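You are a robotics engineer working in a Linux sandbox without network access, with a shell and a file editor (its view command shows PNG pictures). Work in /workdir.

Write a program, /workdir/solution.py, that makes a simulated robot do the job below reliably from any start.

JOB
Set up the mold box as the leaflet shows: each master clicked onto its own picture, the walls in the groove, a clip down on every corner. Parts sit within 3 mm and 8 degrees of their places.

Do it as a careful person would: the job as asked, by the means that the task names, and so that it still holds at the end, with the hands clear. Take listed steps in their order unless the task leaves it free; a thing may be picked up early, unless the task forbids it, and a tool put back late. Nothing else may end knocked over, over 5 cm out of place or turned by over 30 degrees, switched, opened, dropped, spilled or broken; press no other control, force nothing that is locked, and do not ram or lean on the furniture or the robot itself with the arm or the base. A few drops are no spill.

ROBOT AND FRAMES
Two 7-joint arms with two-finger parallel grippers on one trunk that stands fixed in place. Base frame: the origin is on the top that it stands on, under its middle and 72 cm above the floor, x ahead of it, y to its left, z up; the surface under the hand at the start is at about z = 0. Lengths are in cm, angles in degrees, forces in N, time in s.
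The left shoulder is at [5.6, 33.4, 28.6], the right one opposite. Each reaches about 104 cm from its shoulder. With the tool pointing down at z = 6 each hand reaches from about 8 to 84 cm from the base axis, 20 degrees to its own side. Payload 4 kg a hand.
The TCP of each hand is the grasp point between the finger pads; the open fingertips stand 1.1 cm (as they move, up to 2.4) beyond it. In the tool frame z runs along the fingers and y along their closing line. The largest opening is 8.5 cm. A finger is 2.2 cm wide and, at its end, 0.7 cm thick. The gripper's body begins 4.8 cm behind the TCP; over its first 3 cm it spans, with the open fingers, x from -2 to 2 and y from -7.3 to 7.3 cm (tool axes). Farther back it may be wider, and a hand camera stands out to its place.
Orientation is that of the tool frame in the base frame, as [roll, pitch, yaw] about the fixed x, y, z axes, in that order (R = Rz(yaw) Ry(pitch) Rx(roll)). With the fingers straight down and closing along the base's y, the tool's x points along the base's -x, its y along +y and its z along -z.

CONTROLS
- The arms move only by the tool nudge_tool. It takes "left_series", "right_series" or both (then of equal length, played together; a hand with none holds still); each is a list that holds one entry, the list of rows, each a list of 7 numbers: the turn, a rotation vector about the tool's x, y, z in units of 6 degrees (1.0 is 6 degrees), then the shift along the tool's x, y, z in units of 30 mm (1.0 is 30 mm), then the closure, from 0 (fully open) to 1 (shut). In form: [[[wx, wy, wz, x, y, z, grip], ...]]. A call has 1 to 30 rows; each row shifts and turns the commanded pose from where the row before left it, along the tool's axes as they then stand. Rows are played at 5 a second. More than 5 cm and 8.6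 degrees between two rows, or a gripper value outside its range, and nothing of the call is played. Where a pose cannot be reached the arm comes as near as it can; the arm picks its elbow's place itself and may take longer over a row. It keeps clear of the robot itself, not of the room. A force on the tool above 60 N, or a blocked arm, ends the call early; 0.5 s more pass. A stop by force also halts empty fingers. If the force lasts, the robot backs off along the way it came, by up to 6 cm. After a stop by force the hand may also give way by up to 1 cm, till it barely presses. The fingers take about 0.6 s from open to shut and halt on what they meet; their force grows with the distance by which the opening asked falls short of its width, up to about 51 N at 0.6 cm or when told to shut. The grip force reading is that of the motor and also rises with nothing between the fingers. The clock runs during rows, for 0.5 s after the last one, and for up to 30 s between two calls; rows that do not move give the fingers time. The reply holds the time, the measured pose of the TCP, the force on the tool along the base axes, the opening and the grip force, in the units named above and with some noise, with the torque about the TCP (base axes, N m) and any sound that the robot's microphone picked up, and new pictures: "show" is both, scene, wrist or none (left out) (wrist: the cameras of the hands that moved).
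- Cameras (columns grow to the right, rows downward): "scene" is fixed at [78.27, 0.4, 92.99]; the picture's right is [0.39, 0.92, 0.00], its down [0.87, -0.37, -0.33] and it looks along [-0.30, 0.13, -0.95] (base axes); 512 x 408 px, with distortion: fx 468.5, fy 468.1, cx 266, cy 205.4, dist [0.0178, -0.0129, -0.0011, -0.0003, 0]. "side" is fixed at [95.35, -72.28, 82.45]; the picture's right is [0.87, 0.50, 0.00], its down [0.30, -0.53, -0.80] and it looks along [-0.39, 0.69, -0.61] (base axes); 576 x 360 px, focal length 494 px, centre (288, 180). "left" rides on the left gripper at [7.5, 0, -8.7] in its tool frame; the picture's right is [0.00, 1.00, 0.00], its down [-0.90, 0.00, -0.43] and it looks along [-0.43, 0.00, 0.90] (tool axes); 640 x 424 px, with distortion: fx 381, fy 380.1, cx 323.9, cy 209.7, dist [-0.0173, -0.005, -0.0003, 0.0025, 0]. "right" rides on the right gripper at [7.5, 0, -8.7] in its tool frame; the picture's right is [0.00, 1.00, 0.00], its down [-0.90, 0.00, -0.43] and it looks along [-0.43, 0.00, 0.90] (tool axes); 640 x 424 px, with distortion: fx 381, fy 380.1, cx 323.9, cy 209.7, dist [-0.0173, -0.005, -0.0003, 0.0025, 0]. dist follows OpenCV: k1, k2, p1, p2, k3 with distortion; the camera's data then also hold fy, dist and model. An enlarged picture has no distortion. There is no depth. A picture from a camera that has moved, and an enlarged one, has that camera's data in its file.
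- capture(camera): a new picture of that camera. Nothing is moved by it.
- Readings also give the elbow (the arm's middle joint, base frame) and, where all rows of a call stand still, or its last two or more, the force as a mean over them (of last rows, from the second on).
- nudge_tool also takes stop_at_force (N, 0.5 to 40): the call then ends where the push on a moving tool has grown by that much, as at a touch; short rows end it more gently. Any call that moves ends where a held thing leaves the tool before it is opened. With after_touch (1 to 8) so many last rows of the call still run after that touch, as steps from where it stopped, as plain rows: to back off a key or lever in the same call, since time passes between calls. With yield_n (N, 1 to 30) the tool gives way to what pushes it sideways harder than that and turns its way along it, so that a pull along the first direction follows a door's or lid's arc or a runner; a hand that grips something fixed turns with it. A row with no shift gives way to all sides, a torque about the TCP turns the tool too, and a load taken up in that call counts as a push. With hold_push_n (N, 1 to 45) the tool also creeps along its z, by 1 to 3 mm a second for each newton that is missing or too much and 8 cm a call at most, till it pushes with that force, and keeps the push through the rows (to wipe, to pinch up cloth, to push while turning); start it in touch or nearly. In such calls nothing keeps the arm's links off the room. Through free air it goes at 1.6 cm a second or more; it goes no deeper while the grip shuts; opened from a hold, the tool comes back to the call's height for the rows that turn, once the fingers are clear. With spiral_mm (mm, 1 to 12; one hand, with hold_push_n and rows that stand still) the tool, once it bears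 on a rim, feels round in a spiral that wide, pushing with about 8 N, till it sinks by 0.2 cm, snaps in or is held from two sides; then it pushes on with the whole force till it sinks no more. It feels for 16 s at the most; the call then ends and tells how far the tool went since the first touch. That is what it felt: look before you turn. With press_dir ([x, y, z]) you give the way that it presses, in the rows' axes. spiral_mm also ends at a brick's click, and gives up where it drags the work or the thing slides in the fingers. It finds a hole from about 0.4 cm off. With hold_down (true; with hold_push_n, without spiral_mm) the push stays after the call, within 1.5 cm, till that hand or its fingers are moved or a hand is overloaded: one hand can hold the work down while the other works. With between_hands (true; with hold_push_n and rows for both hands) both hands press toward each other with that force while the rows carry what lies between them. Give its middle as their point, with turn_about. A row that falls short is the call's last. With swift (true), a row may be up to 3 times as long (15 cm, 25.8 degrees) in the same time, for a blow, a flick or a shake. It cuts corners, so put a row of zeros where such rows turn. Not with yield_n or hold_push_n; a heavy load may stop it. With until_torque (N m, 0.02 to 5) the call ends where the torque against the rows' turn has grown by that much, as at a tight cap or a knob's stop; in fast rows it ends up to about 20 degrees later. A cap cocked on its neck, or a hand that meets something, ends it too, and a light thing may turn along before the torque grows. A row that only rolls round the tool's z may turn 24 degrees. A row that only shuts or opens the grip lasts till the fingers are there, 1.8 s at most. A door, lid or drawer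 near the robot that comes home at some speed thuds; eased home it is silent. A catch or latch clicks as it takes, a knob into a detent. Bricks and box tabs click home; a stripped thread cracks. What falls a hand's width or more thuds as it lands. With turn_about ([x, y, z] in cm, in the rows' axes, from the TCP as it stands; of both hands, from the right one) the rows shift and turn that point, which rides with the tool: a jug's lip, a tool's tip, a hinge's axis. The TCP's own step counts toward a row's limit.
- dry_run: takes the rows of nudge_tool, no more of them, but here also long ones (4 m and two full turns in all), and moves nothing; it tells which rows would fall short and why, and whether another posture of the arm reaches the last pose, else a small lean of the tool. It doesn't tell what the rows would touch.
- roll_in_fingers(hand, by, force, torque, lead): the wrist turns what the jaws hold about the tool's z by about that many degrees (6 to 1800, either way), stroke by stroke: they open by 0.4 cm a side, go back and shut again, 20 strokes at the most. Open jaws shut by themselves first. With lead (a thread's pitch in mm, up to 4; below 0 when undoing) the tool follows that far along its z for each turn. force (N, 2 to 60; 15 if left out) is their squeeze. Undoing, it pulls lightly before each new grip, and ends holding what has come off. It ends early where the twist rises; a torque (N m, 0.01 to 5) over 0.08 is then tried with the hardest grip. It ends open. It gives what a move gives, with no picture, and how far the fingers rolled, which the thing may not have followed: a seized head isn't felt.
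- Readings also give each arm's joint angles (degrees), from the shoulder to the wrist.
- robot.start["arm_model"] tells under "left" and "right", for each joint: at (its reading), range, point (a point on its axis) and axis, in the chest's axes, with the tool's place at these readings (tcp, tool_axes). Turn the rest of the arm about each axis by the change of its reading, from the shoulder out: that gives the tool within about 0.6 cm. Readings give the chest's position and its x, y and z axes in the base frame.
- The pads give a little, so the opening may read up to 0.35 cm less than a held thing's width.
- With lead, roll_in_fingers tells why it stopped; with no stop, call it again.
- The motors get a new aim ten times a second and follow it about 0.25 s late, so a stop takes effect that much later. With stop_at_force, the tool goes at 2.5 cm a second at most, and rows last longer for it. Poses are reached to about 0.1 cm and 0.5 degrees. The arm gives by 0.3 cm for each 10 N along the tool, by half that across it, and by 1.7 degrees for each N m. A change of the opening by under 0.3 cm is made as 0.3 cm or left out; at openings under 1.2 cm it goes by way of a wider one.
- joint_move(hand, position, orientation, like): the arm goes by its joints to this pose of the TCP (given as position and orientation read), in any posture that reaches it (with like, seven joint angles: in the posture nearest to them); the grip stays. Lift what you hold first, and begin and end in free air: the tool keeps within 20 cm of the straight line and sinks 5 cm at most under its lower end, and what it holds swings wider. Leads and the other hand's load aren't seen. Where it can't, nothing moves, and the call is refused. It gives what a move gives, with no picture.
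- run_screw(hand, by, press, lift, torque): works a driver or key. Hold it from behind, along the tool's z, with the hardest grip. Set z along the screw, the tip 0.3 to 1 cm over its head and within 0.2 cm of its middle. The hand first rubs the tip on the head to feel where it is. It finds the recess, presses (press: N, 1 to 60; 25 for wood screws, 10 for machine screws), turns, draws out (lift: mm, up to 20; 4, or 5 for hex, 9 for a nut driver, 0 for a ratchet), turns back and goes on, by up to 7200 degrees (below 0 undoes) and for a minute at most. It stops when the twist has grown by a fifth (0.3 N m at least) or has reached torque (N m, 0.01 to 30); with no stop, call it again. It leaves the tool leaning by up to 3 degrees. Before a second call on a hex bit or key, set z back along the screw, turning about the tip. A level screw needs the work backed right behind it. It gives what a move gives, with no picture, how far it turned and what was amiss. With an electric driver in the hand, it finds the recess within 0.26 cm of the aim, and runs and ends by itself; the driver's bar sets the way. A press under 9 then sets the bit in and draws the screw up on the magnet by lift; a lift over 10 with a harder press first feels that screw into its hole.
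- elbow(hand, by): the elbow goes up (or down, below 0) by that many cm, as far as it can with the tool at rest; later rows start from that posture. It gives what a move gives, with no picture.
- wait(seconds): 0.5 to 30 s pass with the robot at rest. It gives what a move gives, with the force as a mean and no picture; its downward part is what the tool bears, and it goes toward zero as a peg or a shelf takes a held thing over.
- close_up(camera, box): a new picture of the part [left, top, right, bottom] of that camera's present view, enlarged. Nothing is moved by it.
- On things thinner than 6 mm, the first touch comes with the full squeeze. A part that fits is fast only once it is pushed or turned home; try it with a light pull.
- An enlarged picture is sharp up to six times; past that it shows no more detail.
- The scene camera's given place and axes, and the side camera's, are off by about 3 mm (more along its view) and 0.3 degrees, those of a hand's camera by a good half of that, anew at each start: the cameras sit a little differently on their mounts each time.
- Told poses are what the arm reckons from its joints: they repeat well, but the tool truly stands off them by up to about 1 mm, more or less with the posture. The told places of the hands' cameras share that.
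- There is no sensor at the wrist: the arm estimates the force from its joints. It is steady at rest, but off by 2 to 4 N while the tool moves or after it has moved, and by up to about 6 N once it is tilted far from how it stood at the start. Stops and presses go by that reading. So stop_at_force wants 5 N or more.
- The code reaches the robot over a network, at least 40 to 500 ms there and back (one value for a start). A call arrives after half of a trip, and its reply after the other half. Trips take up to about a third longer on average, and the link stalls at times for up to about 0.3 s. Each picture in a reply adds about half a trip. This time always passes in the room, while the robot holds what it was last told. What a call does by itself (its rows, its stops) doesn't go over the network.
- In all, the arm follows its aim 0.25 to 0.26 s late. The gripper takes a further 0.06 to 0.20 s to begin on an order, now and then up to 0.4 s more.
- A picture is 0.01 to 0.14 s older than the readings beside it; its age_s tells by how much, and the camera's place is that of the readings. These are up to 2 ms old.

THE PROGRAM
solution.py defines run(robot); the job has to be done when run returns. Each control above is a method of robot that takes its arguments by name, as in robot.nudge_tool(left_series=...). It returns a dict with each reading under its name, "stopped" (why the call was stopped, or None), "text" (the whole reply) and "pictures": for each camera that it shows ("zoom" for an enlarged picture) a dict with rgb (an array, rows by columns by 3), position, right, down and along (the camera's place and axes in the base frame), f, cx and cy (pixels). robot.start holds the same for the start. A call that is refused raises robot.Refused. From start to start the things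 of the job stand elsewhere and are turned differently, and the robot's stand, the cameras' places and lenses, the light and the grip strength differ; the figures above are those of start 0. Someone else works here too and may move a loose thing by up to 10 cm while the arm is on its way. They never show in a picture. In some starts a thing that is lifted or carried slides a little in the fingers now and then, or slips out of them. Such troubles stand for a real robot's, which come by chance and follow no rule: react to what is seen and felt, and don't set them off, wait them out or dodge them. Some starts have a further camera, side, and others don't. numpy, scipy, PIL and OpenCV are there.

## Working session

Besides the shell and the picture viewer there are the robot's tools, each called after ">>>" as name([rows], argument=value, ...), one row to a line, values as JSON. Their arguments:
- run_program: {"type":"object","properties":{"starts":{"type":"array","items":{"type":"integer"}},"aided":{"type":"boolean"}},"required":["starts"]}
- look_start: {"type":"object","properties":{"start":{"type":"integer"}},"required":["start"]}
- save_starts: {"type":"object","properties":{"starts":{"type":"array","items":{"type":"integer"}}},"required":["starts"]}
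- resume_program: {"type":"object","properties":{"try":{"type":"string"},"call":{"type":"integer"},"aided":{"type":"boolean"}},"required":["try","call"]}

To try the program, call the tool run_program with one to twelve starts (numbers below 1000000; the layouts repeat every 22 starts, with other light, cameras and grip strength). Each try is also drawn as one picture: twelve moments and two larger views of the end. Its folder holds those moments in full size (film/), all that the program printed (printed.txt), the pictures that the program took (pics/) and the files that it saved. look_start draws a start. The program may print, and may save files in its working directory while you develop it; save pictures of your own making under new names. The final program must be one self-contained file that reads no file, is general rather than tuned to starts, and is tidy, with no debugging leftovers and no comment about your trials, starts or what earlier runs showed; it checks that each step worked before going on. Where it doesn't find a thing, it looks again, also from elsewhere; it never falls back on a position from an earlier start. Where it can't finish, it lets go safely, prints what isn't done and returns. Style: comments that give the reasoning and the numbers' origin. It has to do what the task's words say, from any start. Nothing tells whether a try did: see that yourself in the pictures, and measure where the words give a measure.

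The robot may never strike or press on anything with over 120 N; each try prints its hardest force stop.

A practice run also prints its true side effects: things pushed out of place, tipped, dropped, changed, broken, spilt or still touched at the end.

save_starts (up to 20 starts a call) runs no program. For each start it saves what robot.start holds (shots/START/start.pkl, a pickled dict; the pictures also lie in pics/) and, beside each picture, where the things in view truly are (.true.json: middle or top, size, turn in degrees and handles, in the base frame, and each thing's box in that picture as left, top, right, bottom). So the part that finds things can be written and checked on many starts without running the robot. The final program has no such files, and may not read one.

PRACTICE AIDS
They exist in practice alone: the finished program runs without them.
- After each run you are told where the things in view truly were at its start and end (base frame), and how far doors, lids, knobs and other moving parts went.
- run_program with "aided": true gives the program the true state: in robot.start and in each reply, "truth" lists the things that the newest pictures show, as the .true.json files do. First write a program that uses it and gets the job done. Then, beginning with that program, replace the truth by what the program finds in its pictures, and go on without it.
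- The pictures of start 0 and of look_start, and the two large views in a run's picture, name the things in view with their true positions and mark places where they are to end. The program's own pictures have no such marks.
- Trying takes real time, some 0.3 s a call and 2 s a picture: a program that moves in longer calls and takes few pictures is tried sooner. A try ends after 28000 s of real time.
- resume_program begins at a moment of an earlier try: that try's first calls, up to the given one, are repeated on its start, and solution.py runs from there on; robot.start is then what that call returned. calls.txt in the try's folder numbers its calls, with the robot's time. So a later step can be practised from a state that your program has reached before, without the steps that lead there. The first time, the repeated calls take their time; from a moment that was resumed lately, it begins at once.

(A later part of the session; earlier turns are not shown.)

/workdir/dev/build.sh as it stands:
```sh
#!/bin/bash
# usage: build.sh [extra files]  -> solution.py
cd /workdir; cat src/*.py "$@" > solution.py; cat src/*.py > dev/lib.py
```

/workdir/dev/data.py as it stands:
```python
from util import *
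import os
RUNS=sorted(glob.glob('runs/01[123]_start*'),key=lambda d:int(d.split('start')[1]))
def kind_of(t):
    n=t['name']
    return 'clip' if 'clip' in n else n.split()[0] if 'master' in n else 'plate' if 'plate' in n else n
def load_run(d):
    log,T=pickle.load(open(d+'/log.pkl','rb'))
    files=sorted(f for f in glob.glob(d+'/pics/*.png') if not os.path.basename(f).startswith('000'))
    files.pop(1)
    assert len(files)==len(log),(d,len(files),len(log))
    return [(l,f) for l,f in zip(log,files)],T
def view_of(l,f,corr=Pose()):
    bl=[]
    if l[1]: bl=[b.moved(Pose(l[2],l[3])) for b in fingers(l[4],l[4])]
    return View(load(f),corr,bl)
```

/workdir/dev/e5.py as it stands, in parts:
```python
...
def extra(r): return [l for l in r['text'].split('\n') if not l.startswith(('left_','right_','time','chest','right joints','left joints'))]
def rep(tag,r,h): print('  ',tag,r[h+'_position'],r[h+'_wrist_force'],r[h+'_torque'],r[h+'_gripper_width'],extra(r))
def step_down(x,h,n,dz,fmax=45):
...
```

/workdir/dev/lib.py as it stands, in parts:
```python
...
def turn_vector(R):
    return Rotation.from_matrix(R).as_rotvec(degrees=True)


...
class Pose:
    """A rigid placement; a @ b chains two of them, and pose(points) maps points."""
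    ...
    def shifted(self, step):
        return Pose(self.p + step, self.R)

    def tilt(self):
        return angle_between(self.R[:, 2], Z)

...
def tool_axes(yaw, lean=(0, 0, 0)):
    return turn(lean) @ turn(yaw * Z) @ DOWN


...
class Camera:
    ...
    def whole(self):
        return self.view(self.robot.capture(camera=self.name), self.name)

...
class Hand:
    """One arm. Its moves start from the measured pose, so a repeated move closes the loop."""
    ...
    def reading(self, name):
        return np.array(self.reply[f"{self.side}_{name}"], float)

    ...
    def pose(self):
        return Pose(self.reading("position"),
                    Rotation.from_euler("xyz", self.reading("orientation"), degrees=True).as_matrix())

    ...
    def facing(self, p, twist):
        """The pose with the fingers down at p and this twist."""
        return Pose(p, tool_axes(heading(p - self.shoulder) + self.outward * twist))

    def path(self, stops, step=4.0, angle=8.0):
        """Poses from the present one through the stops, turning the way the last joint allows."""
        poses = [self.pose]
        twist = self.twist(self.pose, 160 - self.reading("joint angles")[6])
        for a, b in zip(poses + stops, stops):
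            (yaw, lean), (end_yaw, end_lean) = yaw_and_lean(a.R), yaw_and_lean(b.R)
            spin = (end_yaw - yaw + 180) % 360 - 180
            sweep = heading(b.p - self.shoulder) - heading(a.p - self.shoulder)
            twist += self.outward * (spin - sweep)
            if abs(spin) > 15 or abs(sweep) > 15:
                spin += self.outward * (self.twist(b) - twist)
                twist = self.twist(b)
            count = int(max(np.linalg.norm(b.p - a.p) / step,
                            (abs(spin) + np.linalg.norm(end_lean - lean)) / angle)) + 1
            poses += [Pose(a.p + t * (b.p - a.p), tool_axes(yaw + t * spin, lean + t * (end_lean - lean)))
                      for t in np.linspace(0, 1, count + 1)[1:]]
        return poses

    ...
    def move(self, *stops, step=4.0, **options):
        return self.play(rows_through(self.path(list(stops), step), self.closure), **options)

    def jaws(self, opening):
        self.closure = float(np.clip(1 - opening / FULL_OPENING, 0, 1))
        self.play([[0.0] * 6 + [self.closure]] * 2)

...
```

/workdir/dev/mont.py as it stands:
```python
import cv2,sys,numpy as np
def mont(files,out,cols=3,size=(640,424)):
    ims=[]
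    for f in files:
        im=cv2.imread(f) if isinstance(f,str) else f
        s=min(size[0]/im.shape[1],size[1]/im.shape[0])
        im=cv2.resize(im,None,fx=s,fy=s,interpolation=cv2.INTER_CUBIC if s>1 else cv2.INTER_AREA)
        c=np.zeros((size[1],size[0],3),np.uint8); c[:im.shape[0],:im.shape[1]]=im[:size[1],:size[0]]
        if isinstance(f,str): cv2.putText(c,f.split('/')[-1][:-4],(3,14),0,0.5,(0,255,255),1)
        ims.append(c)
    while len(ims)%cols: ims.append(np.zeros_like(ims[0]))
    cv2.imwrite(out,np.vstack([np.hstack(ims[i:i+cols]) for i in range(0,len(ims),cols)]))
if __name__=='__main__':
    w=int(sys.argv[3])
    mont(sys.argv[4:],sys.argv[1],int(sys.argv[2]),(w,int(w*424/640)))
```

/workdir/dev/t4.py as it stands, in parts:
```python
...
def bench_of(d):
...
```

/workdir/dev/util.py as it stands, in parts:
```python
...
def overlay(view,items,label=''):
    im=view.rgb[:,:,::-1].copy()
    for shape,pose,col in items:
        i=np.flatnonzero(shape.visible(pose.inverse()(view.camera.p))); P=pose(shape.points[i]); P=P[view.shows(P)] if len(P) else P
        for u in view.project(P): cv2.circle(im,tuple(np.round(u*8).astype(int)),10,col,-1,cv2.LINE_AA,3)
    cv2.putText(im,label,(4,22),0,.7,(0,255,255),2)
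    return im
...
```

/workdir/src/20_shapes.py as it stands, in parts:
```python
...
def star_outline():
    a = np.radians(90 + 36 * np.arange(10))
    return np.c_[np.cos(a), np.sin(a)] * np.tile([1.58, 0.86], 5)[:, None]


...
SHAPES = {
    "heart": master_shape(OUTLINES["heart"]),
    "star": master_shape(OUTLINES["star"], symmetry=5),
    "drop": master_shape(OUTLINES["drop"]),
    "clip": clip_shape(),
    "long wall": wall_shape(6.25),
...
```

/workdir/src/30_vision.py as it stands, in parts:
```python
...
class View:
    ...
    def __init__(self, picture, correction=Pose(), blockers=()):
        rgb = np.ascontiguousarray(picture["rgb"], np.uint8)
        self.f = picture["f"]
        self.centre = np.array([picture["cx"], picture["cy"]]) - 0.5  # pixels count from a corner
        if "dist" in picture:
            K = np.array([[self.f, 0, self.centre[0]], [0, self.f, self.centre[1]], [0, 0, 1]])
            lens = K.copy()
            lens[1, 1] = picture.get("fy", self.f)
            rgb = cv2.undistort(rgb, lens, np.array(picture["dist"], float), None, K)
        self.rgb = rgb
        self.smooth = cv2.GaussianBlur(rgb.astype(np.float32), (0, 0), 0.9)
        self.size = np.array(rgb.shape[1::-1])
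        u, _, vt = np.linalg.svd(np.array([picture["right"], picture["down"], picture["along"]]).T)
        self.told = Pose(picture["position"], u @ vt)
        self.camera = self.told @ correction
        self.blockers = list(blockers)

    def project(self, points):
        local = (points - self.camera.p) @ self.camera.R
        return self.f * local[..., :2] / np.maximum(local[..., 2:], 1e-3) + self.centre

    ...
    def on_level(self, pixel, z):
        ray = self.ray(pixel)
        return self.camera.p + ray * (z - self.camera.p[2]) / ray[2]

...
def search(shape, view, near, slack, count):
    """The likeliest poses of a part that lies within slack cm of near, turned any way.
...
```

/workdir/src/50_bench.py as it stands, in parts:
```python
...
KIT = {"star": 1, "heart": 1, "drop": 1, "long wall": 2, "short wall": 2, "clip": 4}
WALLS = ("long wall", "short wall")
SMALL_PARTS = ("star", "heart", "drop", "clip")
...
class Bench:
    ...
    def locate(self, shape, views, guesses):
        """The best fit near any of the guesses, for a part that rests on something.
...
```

View /workdir/view/a.png

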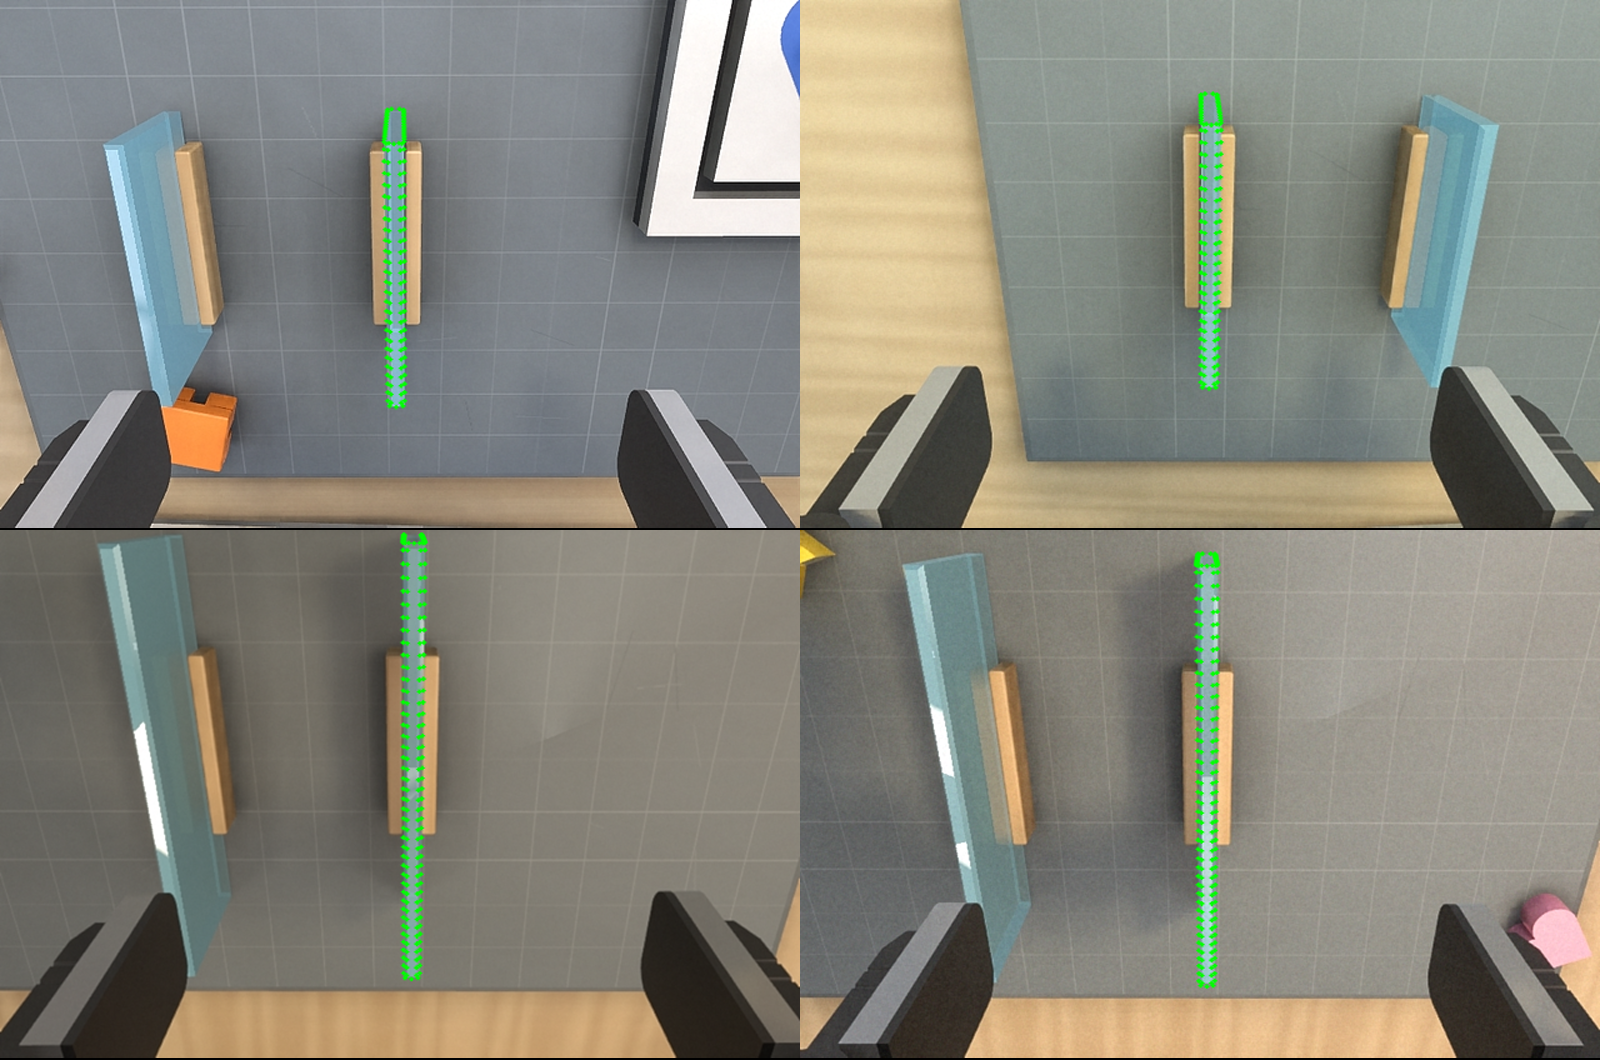

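```bash
cd /workdir && sed -i 's/np.tile(\[1.58, 0.86\], 5)/np.tile([1.58, 0.845], 5)/' src/20_shapes.py && sed -i '/self.dbg = /d' src/50_bench.py && dev/build.sh && cat > dev/t8.py <<'E'
from t4 import *
rng=np.random.default_rng(0)
sel=RUNS[int(sys.argv[1])::2]
ims=[]
for d in sel:
    B,corr,L,T=bench_of(d); out=[]; t0=time.time()
    for l,f in L:
        if l[0][0]!='scene' or kind_of(l[0][1]) not in KIT: continue
        t=l[0][1]; k=kind_of(t); v=view_of(l,f,corr); wall=k in WALLS
        near=v.on_level(v.project(np.array(t['centre'])),3.4 if wall else 2.0)+np.append(rng.uniform(-1,1,2)*(1.5 if wall else .6),0)
        fits={n:B.locate(SHAPES[n],[v],search(SHAPES[n],v,near,3 if wall else 1.2,6)) for n in (WALLS if wall else SMALL_PARTS)}
        r=sorted([(f.merit,n) for n,f in fits.items() if f],reverse=True)
        if not r: out.append(f'{k[:2]}:NONE'); continue
        b=fits[r[0][1]]; e=np.linalg.norm(b.pose.p-t['centre']); dt=abs(b.pose.tilt()-t['tilt'])
        bad=r[0][1]!=k or e>.5 or dt>12
        out.append(f"{k[:2]}{b.quality:.2f}/{fits[r[1][1]].quality if len(r)>1 else 0:.2f}"+(f'[BAD {r[0][1]} e{e:.1f} t{b.pose.tilt():.0f}/{t["tilt"]}]' if bad else ''))
        if bad: ims.append(overlay(v,[(SHAPES[r[0][1]],b.pose,(0,255,0))],d[-2:]))
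    print(d[-2:],' '.join(out),f'{time.time()-t0:.0f}s',flush=True)
mont(ims,f'view/{"ab"[int(sys.argv[1])]}.png',6,(300,260))
E
export OMP_NUM_THREADS=1 OPENBLAS_NUM_THREADS=1; for i in 0 1; do PYTHONPATH=dev:$PYTHONPATH python dev/t8.py $i > /tmp/o$i 2>&1 & done; wait; cat /tmp/o0 /tmp/o1
```

```text
40 lo0.73/0.64 lo0.75/0.60 sh0.84/0.54[BAD short wall e1.0 t2/0] sh0.83/0.47[BAD short wall e0.6 t1/0] cl0.88/0.67 cl0.90/0.60[BAD clip e0.5 t2/0] cl0.86/0.84 cl0.90/0.63 he0.93/0.50 st0.96/0.52 dr0.91/0.48 23s
42 lo0.53/0.62[BAD long wall e0.0 t180/0] lo0.66/0.62 sh0.89/0.45 sh0.69/0.51 cl0.73/0.68 cl0.85/0.67 cl0.87/0.70 cl0.79/0.81 he0.99/0.49 st0.95/0.45 dr0.91/0.53 23s
44 lo0.75/0.69[BAD long wall e0.7 t5/0] lo0.73/0.77 sh0.72/0.33[BAD short wall e1.0 t8/0] sh0.79/0.60[BAD short wall e1.0 t8/0] cl0.90/0.65[BAD clip e0.6 t2/0] cl0.85/0.68 cl0.92/0.63[BAD clip e0.6 t2/0] cl0.82/0.65 he0.93/0.48 st0.96/0.46 dr0.93/0.53 26s
46 lo0.74/0.76 lo0.65/0.70[BAD long wall e0.1 t180/0] sh0.68/0.54[BAD short wall e0.0 t180/0] sh0.74/0.54 cl0.88/0.57[BAD clip e0.5 t3/0] cl0.80/0.66 cl0.88/0.64[BAD clip e0.5 t3/0] cl0.87/0.59 he0.96/0.54 st0.96/0.48 dr0.93/0.57 23s
48 lo0.79/0.75[BAD long wall e0.2 t179/0] lo0.89/0.70 sh0.61/0.50[BAD short wall e0.1 t178/0] sh0.67/0.50 cl0.86/0.54 cl0.87/0.65 cl0.72/0.67 cl0.84/0.57 he0.95/0.55 st0.96/0.48 dr0.88/0.60 23s
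50 lo0.83/0.80 lo0.73/0.69[BAD long wall e0.1 t180/0] sh0.59/0.40 sh0.74/0.42 cl0.84/0.66 cl0.86/0.57 cl0.87/0.64 cl0.84/0.64 he0.97/0.50 st0.97/0.45 dr0.87/0.50 21s
52 lo0.66/0.62[BAD long wall e0.9 t9/0] lo0.75/0.53[BAD short wall e2.2 t11/0] sh0.86/0.39 sh0.80/0.60 cl0.87/0.66 cl0.89/0.67 cl0.92/0.63 cl0.91/0.59[BAD clip e0.8 t1/0] he0.96/0.58 st0.96/0.63 dr0.97/0.77 23s
54 lo0.75/0.64[BAD long wall e0.9 t10/0] lo0.82/0.74 sh0.77/0.47 sh0.70/0.42 cl0.85/0.65 cl0.82/0.68 cl0.82/0.64 cl0.84/0.63 he0.96/0.47 st0.94/0.51 dr0.95/0.57 26s
56 lo0.77/0.77 lo0.81/0.74 sh0.87/0.66[BAD short wall e0.8 t1/0] sh0.86/0.68 cl0.84/0.69 cl0.82/0.61 cl0.83/0.60 cl0.83/0.65 he0.96/0.50 st0.94/0.46 dr0.95/0.50 26s
58 lo0.82/0.80 lo0.77/0.79[BAD long wall e1.8 t11/0] sh0.74/0.45 sh0.64/0.38 cl0.85/0.65 cl0.84/0.71 cl0.89/0.65 cl0.79/0.57 he0.97/0.51 st0.95/0.41 dr0.92/0.46 23s
60 lo0.81/0.76 lo0.81/0.76 sh0.76/0.44 sh0.79/0.40[BAD short wall e0.6 t1/0] cl0.87/0.66 cl0.86/0.66 cl0.91/0.65[BAD clip e0.8 t2/0] cl0.85/0.67 he0.96/0.53 st0.96/0.43 dr0.94/0.50 26s
65 lo0.79/0.76 lo0.86/0.77 sh0.65/0.37[BAD short wall e0.6 t5/0] sh0.78/0.61[BAD short wall e1.5 t4/0] cl0.85/0.64 cl0.90/0.64[BAD clip e0.7 t2/0] cl0.75/0.59 cl0.92/0.66 he0.96/0.48 st0.92/0.41 dr0.87/0.50 24s
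41 lo0.84/0.79 lo0.81/0.80 sh0.65/0.56 sh0.75/0.42 cl0.82/0.68 cl0.76/0.56[BAD clip e0.5 t98/90] cl0.84/0.66 cl0.90/0.64 he0.97/0.54 st0.98/0.43 dr0.90/0.48 25s
43 lo0.72/0.64[BAD long wall e1.4 t8/0] lo0.80/0.76 sh0.63/0.49[BAD short wall e1.4 t145/0] sh0.70/0.42 cl0.83/0.68[BAD clip e1.1 t2/0] cl0.90/0.69[BAD clip e0.5 t3/0] cl0.75/0.67 cl0.89/0.60[BAD clip e0.9 t3/0] he0.96/0.50 st0.95/0.52 dr0.93/0.51 27s
45 lo0.66/0.61[BAD long wall e0.7 t9/0] lo0.66/0.76[BAD long wall e0.1 t180/0] sh0.74/0.39 sh0.72/0.54 cl0.89/0.69 cl0.86/0.68 cl0.87/0.68[BAD clip e0.6 t2/0] cl0.88/0.67 he0.98/0.56 st0.97/0.52 dr0.95/0.58 25s
47 lo0.73/0.63 lo0.67/0.65[BAD long wall e0.0 t180/0] sh0.69/0.47[BAD short wall e1.3 t14/0] sh0.65/0.47 cl0.88/0.67[BAD clip e1.1 t4/0] cl0.88/0.64 cl0.87/0.66 cl0.82/0.61 he0.96/0.47 st0.94/0.47 dr0.90/0.52 25s
49 lo0.78/0.57 lo0.81/0.78 sh0.76/0.36 sh0.81/0.37[BAD short wall e0.8 t2/0] cl0.87/0.61 cl0.83/0.63 cl0.89/0.60 cl0.73/0.80 he0.97/0.45 st0.92/0.59 dr0.89/0.46 25s
51 lo0.71/0.69 lo0.75/0.73 sh0.68/0.52[BAD short wall e1.0 t8/0] sh0.51/0.47[BAD long wall e4.6 t69/0] cl0.86/0.68[BAD clip e0.6 t31/33] cl0.83/0.61 cl0.86/0.64 cl0.86/0.70 he0.95/0.52 st0.96/0.45 dr0.91/0.66 23s
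53 lo0.76/0.67[BAD long wall e0.7 t2/0] lo0.75/0.66 sh0.81/0.60 sh0.85/0.44 cl0.88/0.62[BAD clip e0.6 t1/0] cl0.83/0.67 cl0.90/0.68 cl0.81/0.68 he0.96/0.57 st0.96/0.46 dr0.89/0.54 25s
55 lo0.73/0.55 lo0.75/0.52 sh0.75/0.39 sh0.69/0.30 cl0.78/0.57 cl0.82/0.66 cl0.85/0.68 cl0.83/0.69 he0.96/0.50 st0.97/0.65 dr0.91/0.62 26s
57 lo0.71/0.59 lo0.69/0.60 sh0.63/0.44 sh0.73/0.53 cl0.88/0.64[BAD clip e0.8 t0/0] cl0.85/0.70 cl0.79/0.64 cl0.74/0.70 he0.96/0.53 st0.94/0.51 dr0.83/0.49 24s
59 lo0.77/0.77[BAD long wall e0.6 t6/0] lo0.74/0.74 sh0.73/0.42 sh0.81/0.59[BAD short wall e0.8 t8/0] cl0.85/0.61 cl0.85/0.68 cl0.85/0.66 cl0.89/0.66 he0.98/0.58[BAD heart e0.5 t31/31] st0.98/0.44 dr0.92/0.44 25s
61 lo0.74/0.81[BAD long wall e0.1 t180/0] lo0.90/0.70 sh0.77/0.53 sh0.72/0.54 cl0.90/0.63 cl0.92/0.68 cl0.61/0.72[BAD clip e0.5 t110/90] cl0.82/0.66 he0.84/0.57 st0.95/0.53 dr0.95/0.45 22s
```

```bash
cd /workdir && cat > dev/e6.py <<'E'

def run(robot):
    import builtins
    LOG=open('log.txt','w'); print=lambda *a:builtins.print(*a,file=LOG,flush=True)
    H={s:Hand(robot,s) for s in('left','right')}
    for h in H.values():
        up=h.pose; up.p[2]=max(up.p[2],min(36,up.p[2]+12))
        h.move(up,h.facing(np.array([42,42*h.outward,36.]),35))
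        h.reply=robot.joint_move(hand=h.side,position=h.reading('position').tolist(),orientation=h.reading('orientation').tolist(),like=[-13,8,0,88,0,84,145])
    L,R=H['left'],H['right']
    def rep(tag,h,g,st): print(tag,st,np.round(h.pose.p-g.p,2),np.round(turn_vector(h.pose.R@g.R.T),1),h.reading('joint angles'),h.reading('elbow'),h.reading('wrist_force'),[ (k,v) for k,v in h.reply.items() if 'reach' in k or 'clear' in k])
    R.jaws(3.0); L.jaws(3.6)
    g=Pose((52,-2.3,16),tool_axes(-90,90*X)); rep('R',R,g,R.move(g.shifted(6*Z),g))
    for yaw in (90,180,0):
        g=Pose((52,9,18),tool_axes(yaw,-90*X)); rep(f'L{yaw}',L,g,L.move(g))
        if yaw==90: continue
        for y in (6,4,3,2.4,2.0,1.6):
            g=Pose((52,y,16),g.R); rep(f'  y{y}',L,g,L.move(g,step=1))
        print(L.reply['text']); L.camera.whole(); robot.capture(camera='scene')
        g=Pose((52,9,18),g.R); L.move(g)
E
dev/build.sh dev/e6.py
```

```text
(no output)
```

>>> run_program(starts=[2], aided=true)

```text
start 2: the program ran to its end; ended at 44 s after 28 calls; force stops 0; side effects: none; picture: runs/014_start2/film.png
truly, at the start (base frame, cm): long wall middle [50.5, -19.0, 3.4], turned 90.0 degrees; long wall middle [43.5, -19.0, 3.4], turned 90.0 degrees; short wall middle [44.0, 15.5, 3.4], turned -180.0 degrees; short wall middle [44.0, 22.5, 3.4], turned -180.0 degrees; corner clip middle [41.1, 2.2, 1.8], turned -118.0 degrees; corner clip middle [68.0, 22.0, 0.8], turned 46.0 degrees; corner clip middle [35.0, -7.9, 1.8], turned 85.0 degrees; corner clip middle [63.2, 26.7, 1.8], turned 83.0 degrees; heart master middle [63.9, -26.4, 1.6], turned 72.0 degrees; star master middle [37.9, -12.5, 1.6], turned -101.0 degrees; drop master middle [67.2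, 1.6, 0.6], turned -154.0 degrees; mold base plate middle [50.0, 0.0, 2.0], turned 90.0 degrees; mold box leaflet middle [19.5, 5.5, 13.3], turned 93.0 degrees; mold kit board middle [49.0, 0.0, 1.2], turned 90.0 degrees
truly, at the end (base frame, cm): long wall middle [50.5, -19.0, 3.4], turned 90.0 degrees; long wall middle [43.5, -19.0, 3.4], turned 90.0 degrees; short wall middle [44.0, 15.5, 3.4], turned -180.0 degrees; short wall middle [44.0, 22.5, 3.4], turned -180.0 degrees; corner clip middle [41.1, 2.2, 1.8], turned -118.0 degrees; corner clip middle [68.0, 22.0, 0.8], turned 46.0 degrees; corner clip middle [35.0, -7.9, 1.8], turned 85.0 degrees; corner clip middle [63.2, 26.7, 1.8], turned 83.0 degrees; heart master middle [63.9, -26.4, 1.6], turned 72.0 degrees; star master middle [37.9, -12.5, 1.6], turned -101.0 degrees; drop master middle [67.2, 1.6, 0.6], turned -154.0 degrees; mold base plate middle [50.0, 0.0, 2.0], turned 90.0 degrees; mold kit board middle [49.0, 0.0, 1.2], turned 90.0 degrees; mold box leaflet middle [19.5, 5.5, 13.3], turned 93.0 degrees
```

```bash
cd /workdir && cat runs/014_start2/log.txt | cut -c1-330; ls runs/014_start2/pics; PYTHONPATH=dev:$PYTHONPATH python dev/mont.py view/a.png 2 640 $(ls runs/014_start2/pics/*.png | grep -v /000)
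```

```text
R None [ 0.08 -0.06 -0.19] [ 0.   0.  -0.2] [-13.1  67.7 -19.1  99.9 -80.2  74.4 164.5] [ 43.72 -42.4   44.7 ] [-2.3  1.4 -1. ] []
L90 None [ 0.03 -0.04 -0.05] [-0.  0.  0.] [-19.8  64.5 -17.   99.9 -73.4  79.3 160.2] [41.49 46.41 46.79] [ 1.5 -1.5  1. ] []
L180 None [ 0.04 -0.04  0.  ] [0.1 0.  0.1] [-15.1  63.1  -9.8 100.3 -77.3  84.8  71.8] [42.01 43.3  47.7 ] [ 3.  -1.4  1.1] []
  y6 None [ 0.02 -0.01  0.01] [ 0.1 -0.3  0. ] [-12.4  65.9 -11.1  99.9 -79.8  82.2  74.3] [43.31 41.8  45.9 ] [ 3.3 -1.   1.9] []
  y4 None [-0.09  0.01  0.  ] [-0.2  0.2  0. ] [-10.8  66.2 -12.3 100.3 -81.7  80.8  74.6] [43.71 40.7  45.71] [ 0.8 -0.9  0. ] []
  y3 None [0.1  0.03 0.05] [-0.3  0.1  0.1] [ -9.9  66.3 -12.8 100.  -82.6  80.1  74.6] [43.81 40.19 45.63] [ 1.1 -3.6  2.1] []
  y2.4 None [-0.03 -0.07  0.07] [ 0.1 -0.2  0. ] [ -8.6  65.9 -12.2 100.4 -83.7  80.1  75.2] [43.8  39.28 45.9 ] [ 3.4 -1.3  1. ] []
  y2.0 None [ 0.04  0.1  -0.08] [ 0.1 -0.2  0.1] [ -8.4  66.1 -12.3 100.2 -84.   79.9  75.3] [43.9  39.11 45.69] [ 4.  -1.4  1.7] []
  y1.6 None [-0.04 -0.02  0.03] [ 0.1  0.3 -0.3] [ -7.9  66.1 -12.5 100.1 -84.1  79.6  74.5] [44.   38.78 45.8 ] [ 2.1 -0.4  0.7] []
time: 30.2
left_position: [51.96, 1.58, 16.03]
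left_orientation: [90.1, 0.3, -0.3]
left_wrist_force: [2.1, -0.4, 0.7]
left_torque: [0.2, 0.18, -0.41]
left_gripper_width: 3.56
left_grip_force: 0.0
left_joint angles: [-7.9, 66.1, -12.5, 100.1, -84.1, 79.6, 74.5]
left_elbow: [44.0, 38.78, 45.8]
right_position: [52.07, -2.36, 15.85]
right_orientation: [137.8, -89.9, 132.1]
right_wrist_force: [-2.3, 1.3, -0.8]
right_torque: [0.02, 0.25, 0.01]
right_gripper_width: 2.96
right_grip_force: 0.1
right_joint angles: [-13.1, 67.5, -19.0, 100.1, -80.2, 74.2, 164.4]
right_elbow: [43.61, -42.29, 44.88]
left joints allow a turn about the tool's z of: [100.0, -250.0]
chest position: [0.0, 0.0, 28.58]
chest axes: [[1.0, 0.0, 0.0], [0.0, 1.0, 0.0], [0.0, 0.0, 1.0]]
L0 None [ 0.01  0.04 -0.09] [ 0.  -0.1  0.2] [-48.6 108.9 -90.3  99.   22.4  40.1 175.2] [31.6  63.81 15.5 ] [ 3.6 -1.5  1.9] []
  y6 None [ 0.   -0.08  0.05] [-0.   0.1  0.1] [-45.2 112.4 -90.9  98.8  27.6  37.5 173. ] [32.69 61.6  13.11] [ 2.9 -1.9  2.3] []
  y4 None [-0.03 -0.01 -0.02] [ 0.   0.1 -0.3] [-42.7 113.2 -91.9  98.6  29.8  36.1 171.2] [33.79 60.29 12.59] [ 2.1 -1.  -1.4] []
  y3 None [ 0.   -0.02 -0.04] [-0.4 -0.2  0.1] [-41.6 113.7 -91.8  99.   30.3  34.3 171.4] [34.19 59.71 12.29] [ 1.1 -0.9  0.9] []
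  y2.4 None [-0.02  0.02  0.03] [ 0.2  0.2 -0. ] [-40.9 112.9 -91.6  99.1  30.3  33.5 170.6] [34.72 59.39 12.81] [ 2.7 -2.1 -0.4] []
  y2.0 None [0.06 0.06 0.03] [ 0.1  0.2 -0. ] [-40.3 112.9 -91.6  98.9  30.4  33.1 170.5] [34.9  59.22 12.8 ] [ 2.2 -0.6  1.5] []
  y1.6 None [ 0.05 -0.01  0.03] [ 0.1 -0.5  0. ] [-39.8 113.1 -91.7  98.9  30.8  32.6 171. ] [35.18 58.8  12.71] [ 2.7 -1.4  0.8] []
time: 42.5
left_position: [52.05, 1.59, 16.03]
left_orientation: [-90.1, 0.5, 180.0]
left_wrist_force: [2.7, -1.4, 0.8]
left_torque: [0.32, 0.22, -0.46]
left_gripper_width: 3.56
left_grip_force: 0.0
left_joint angles: [-39.8, 113.1, -91.7, 98.9, 30.8, 32.6, 171.0]
left_elbow: [35.18, 58.8, 12.71]
right_position: [52.01, -2.35, 15.83]
right_orientation: [138.2, -89.9, 131.6]
right_wrist_force: [-2.2, 0.7, -1.2]
right_torque: [-0.03, 0.21, -0.03]
right_gripper_width: 2.96
right_grip_force: 0.1
right_joint angles: [-13.1, 67.5, -19.0, 100.2, -80.2, 74.2, 164.5]
right_elbow: [43.59, -42.4, 44.91]
left joints allow a turn about the tool's z of: [20.0, -360.0]
chest position: [0.0, 0.0, 28.58]
chest axes: [[1.0, 0.0, 0.0], [0.0, 1.0, 0.0], [0.0, 0.0, 1.0]]
000_left.json
000_left.png
000_right.json
000_right.png
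000_scene.json
000_scene.png
000_side.json
000_side.png
021_left.json
021_left.png
022_scene.json
022_scene.png
033_left.json
033_left.png
034_scene.json
034_scene.png
```

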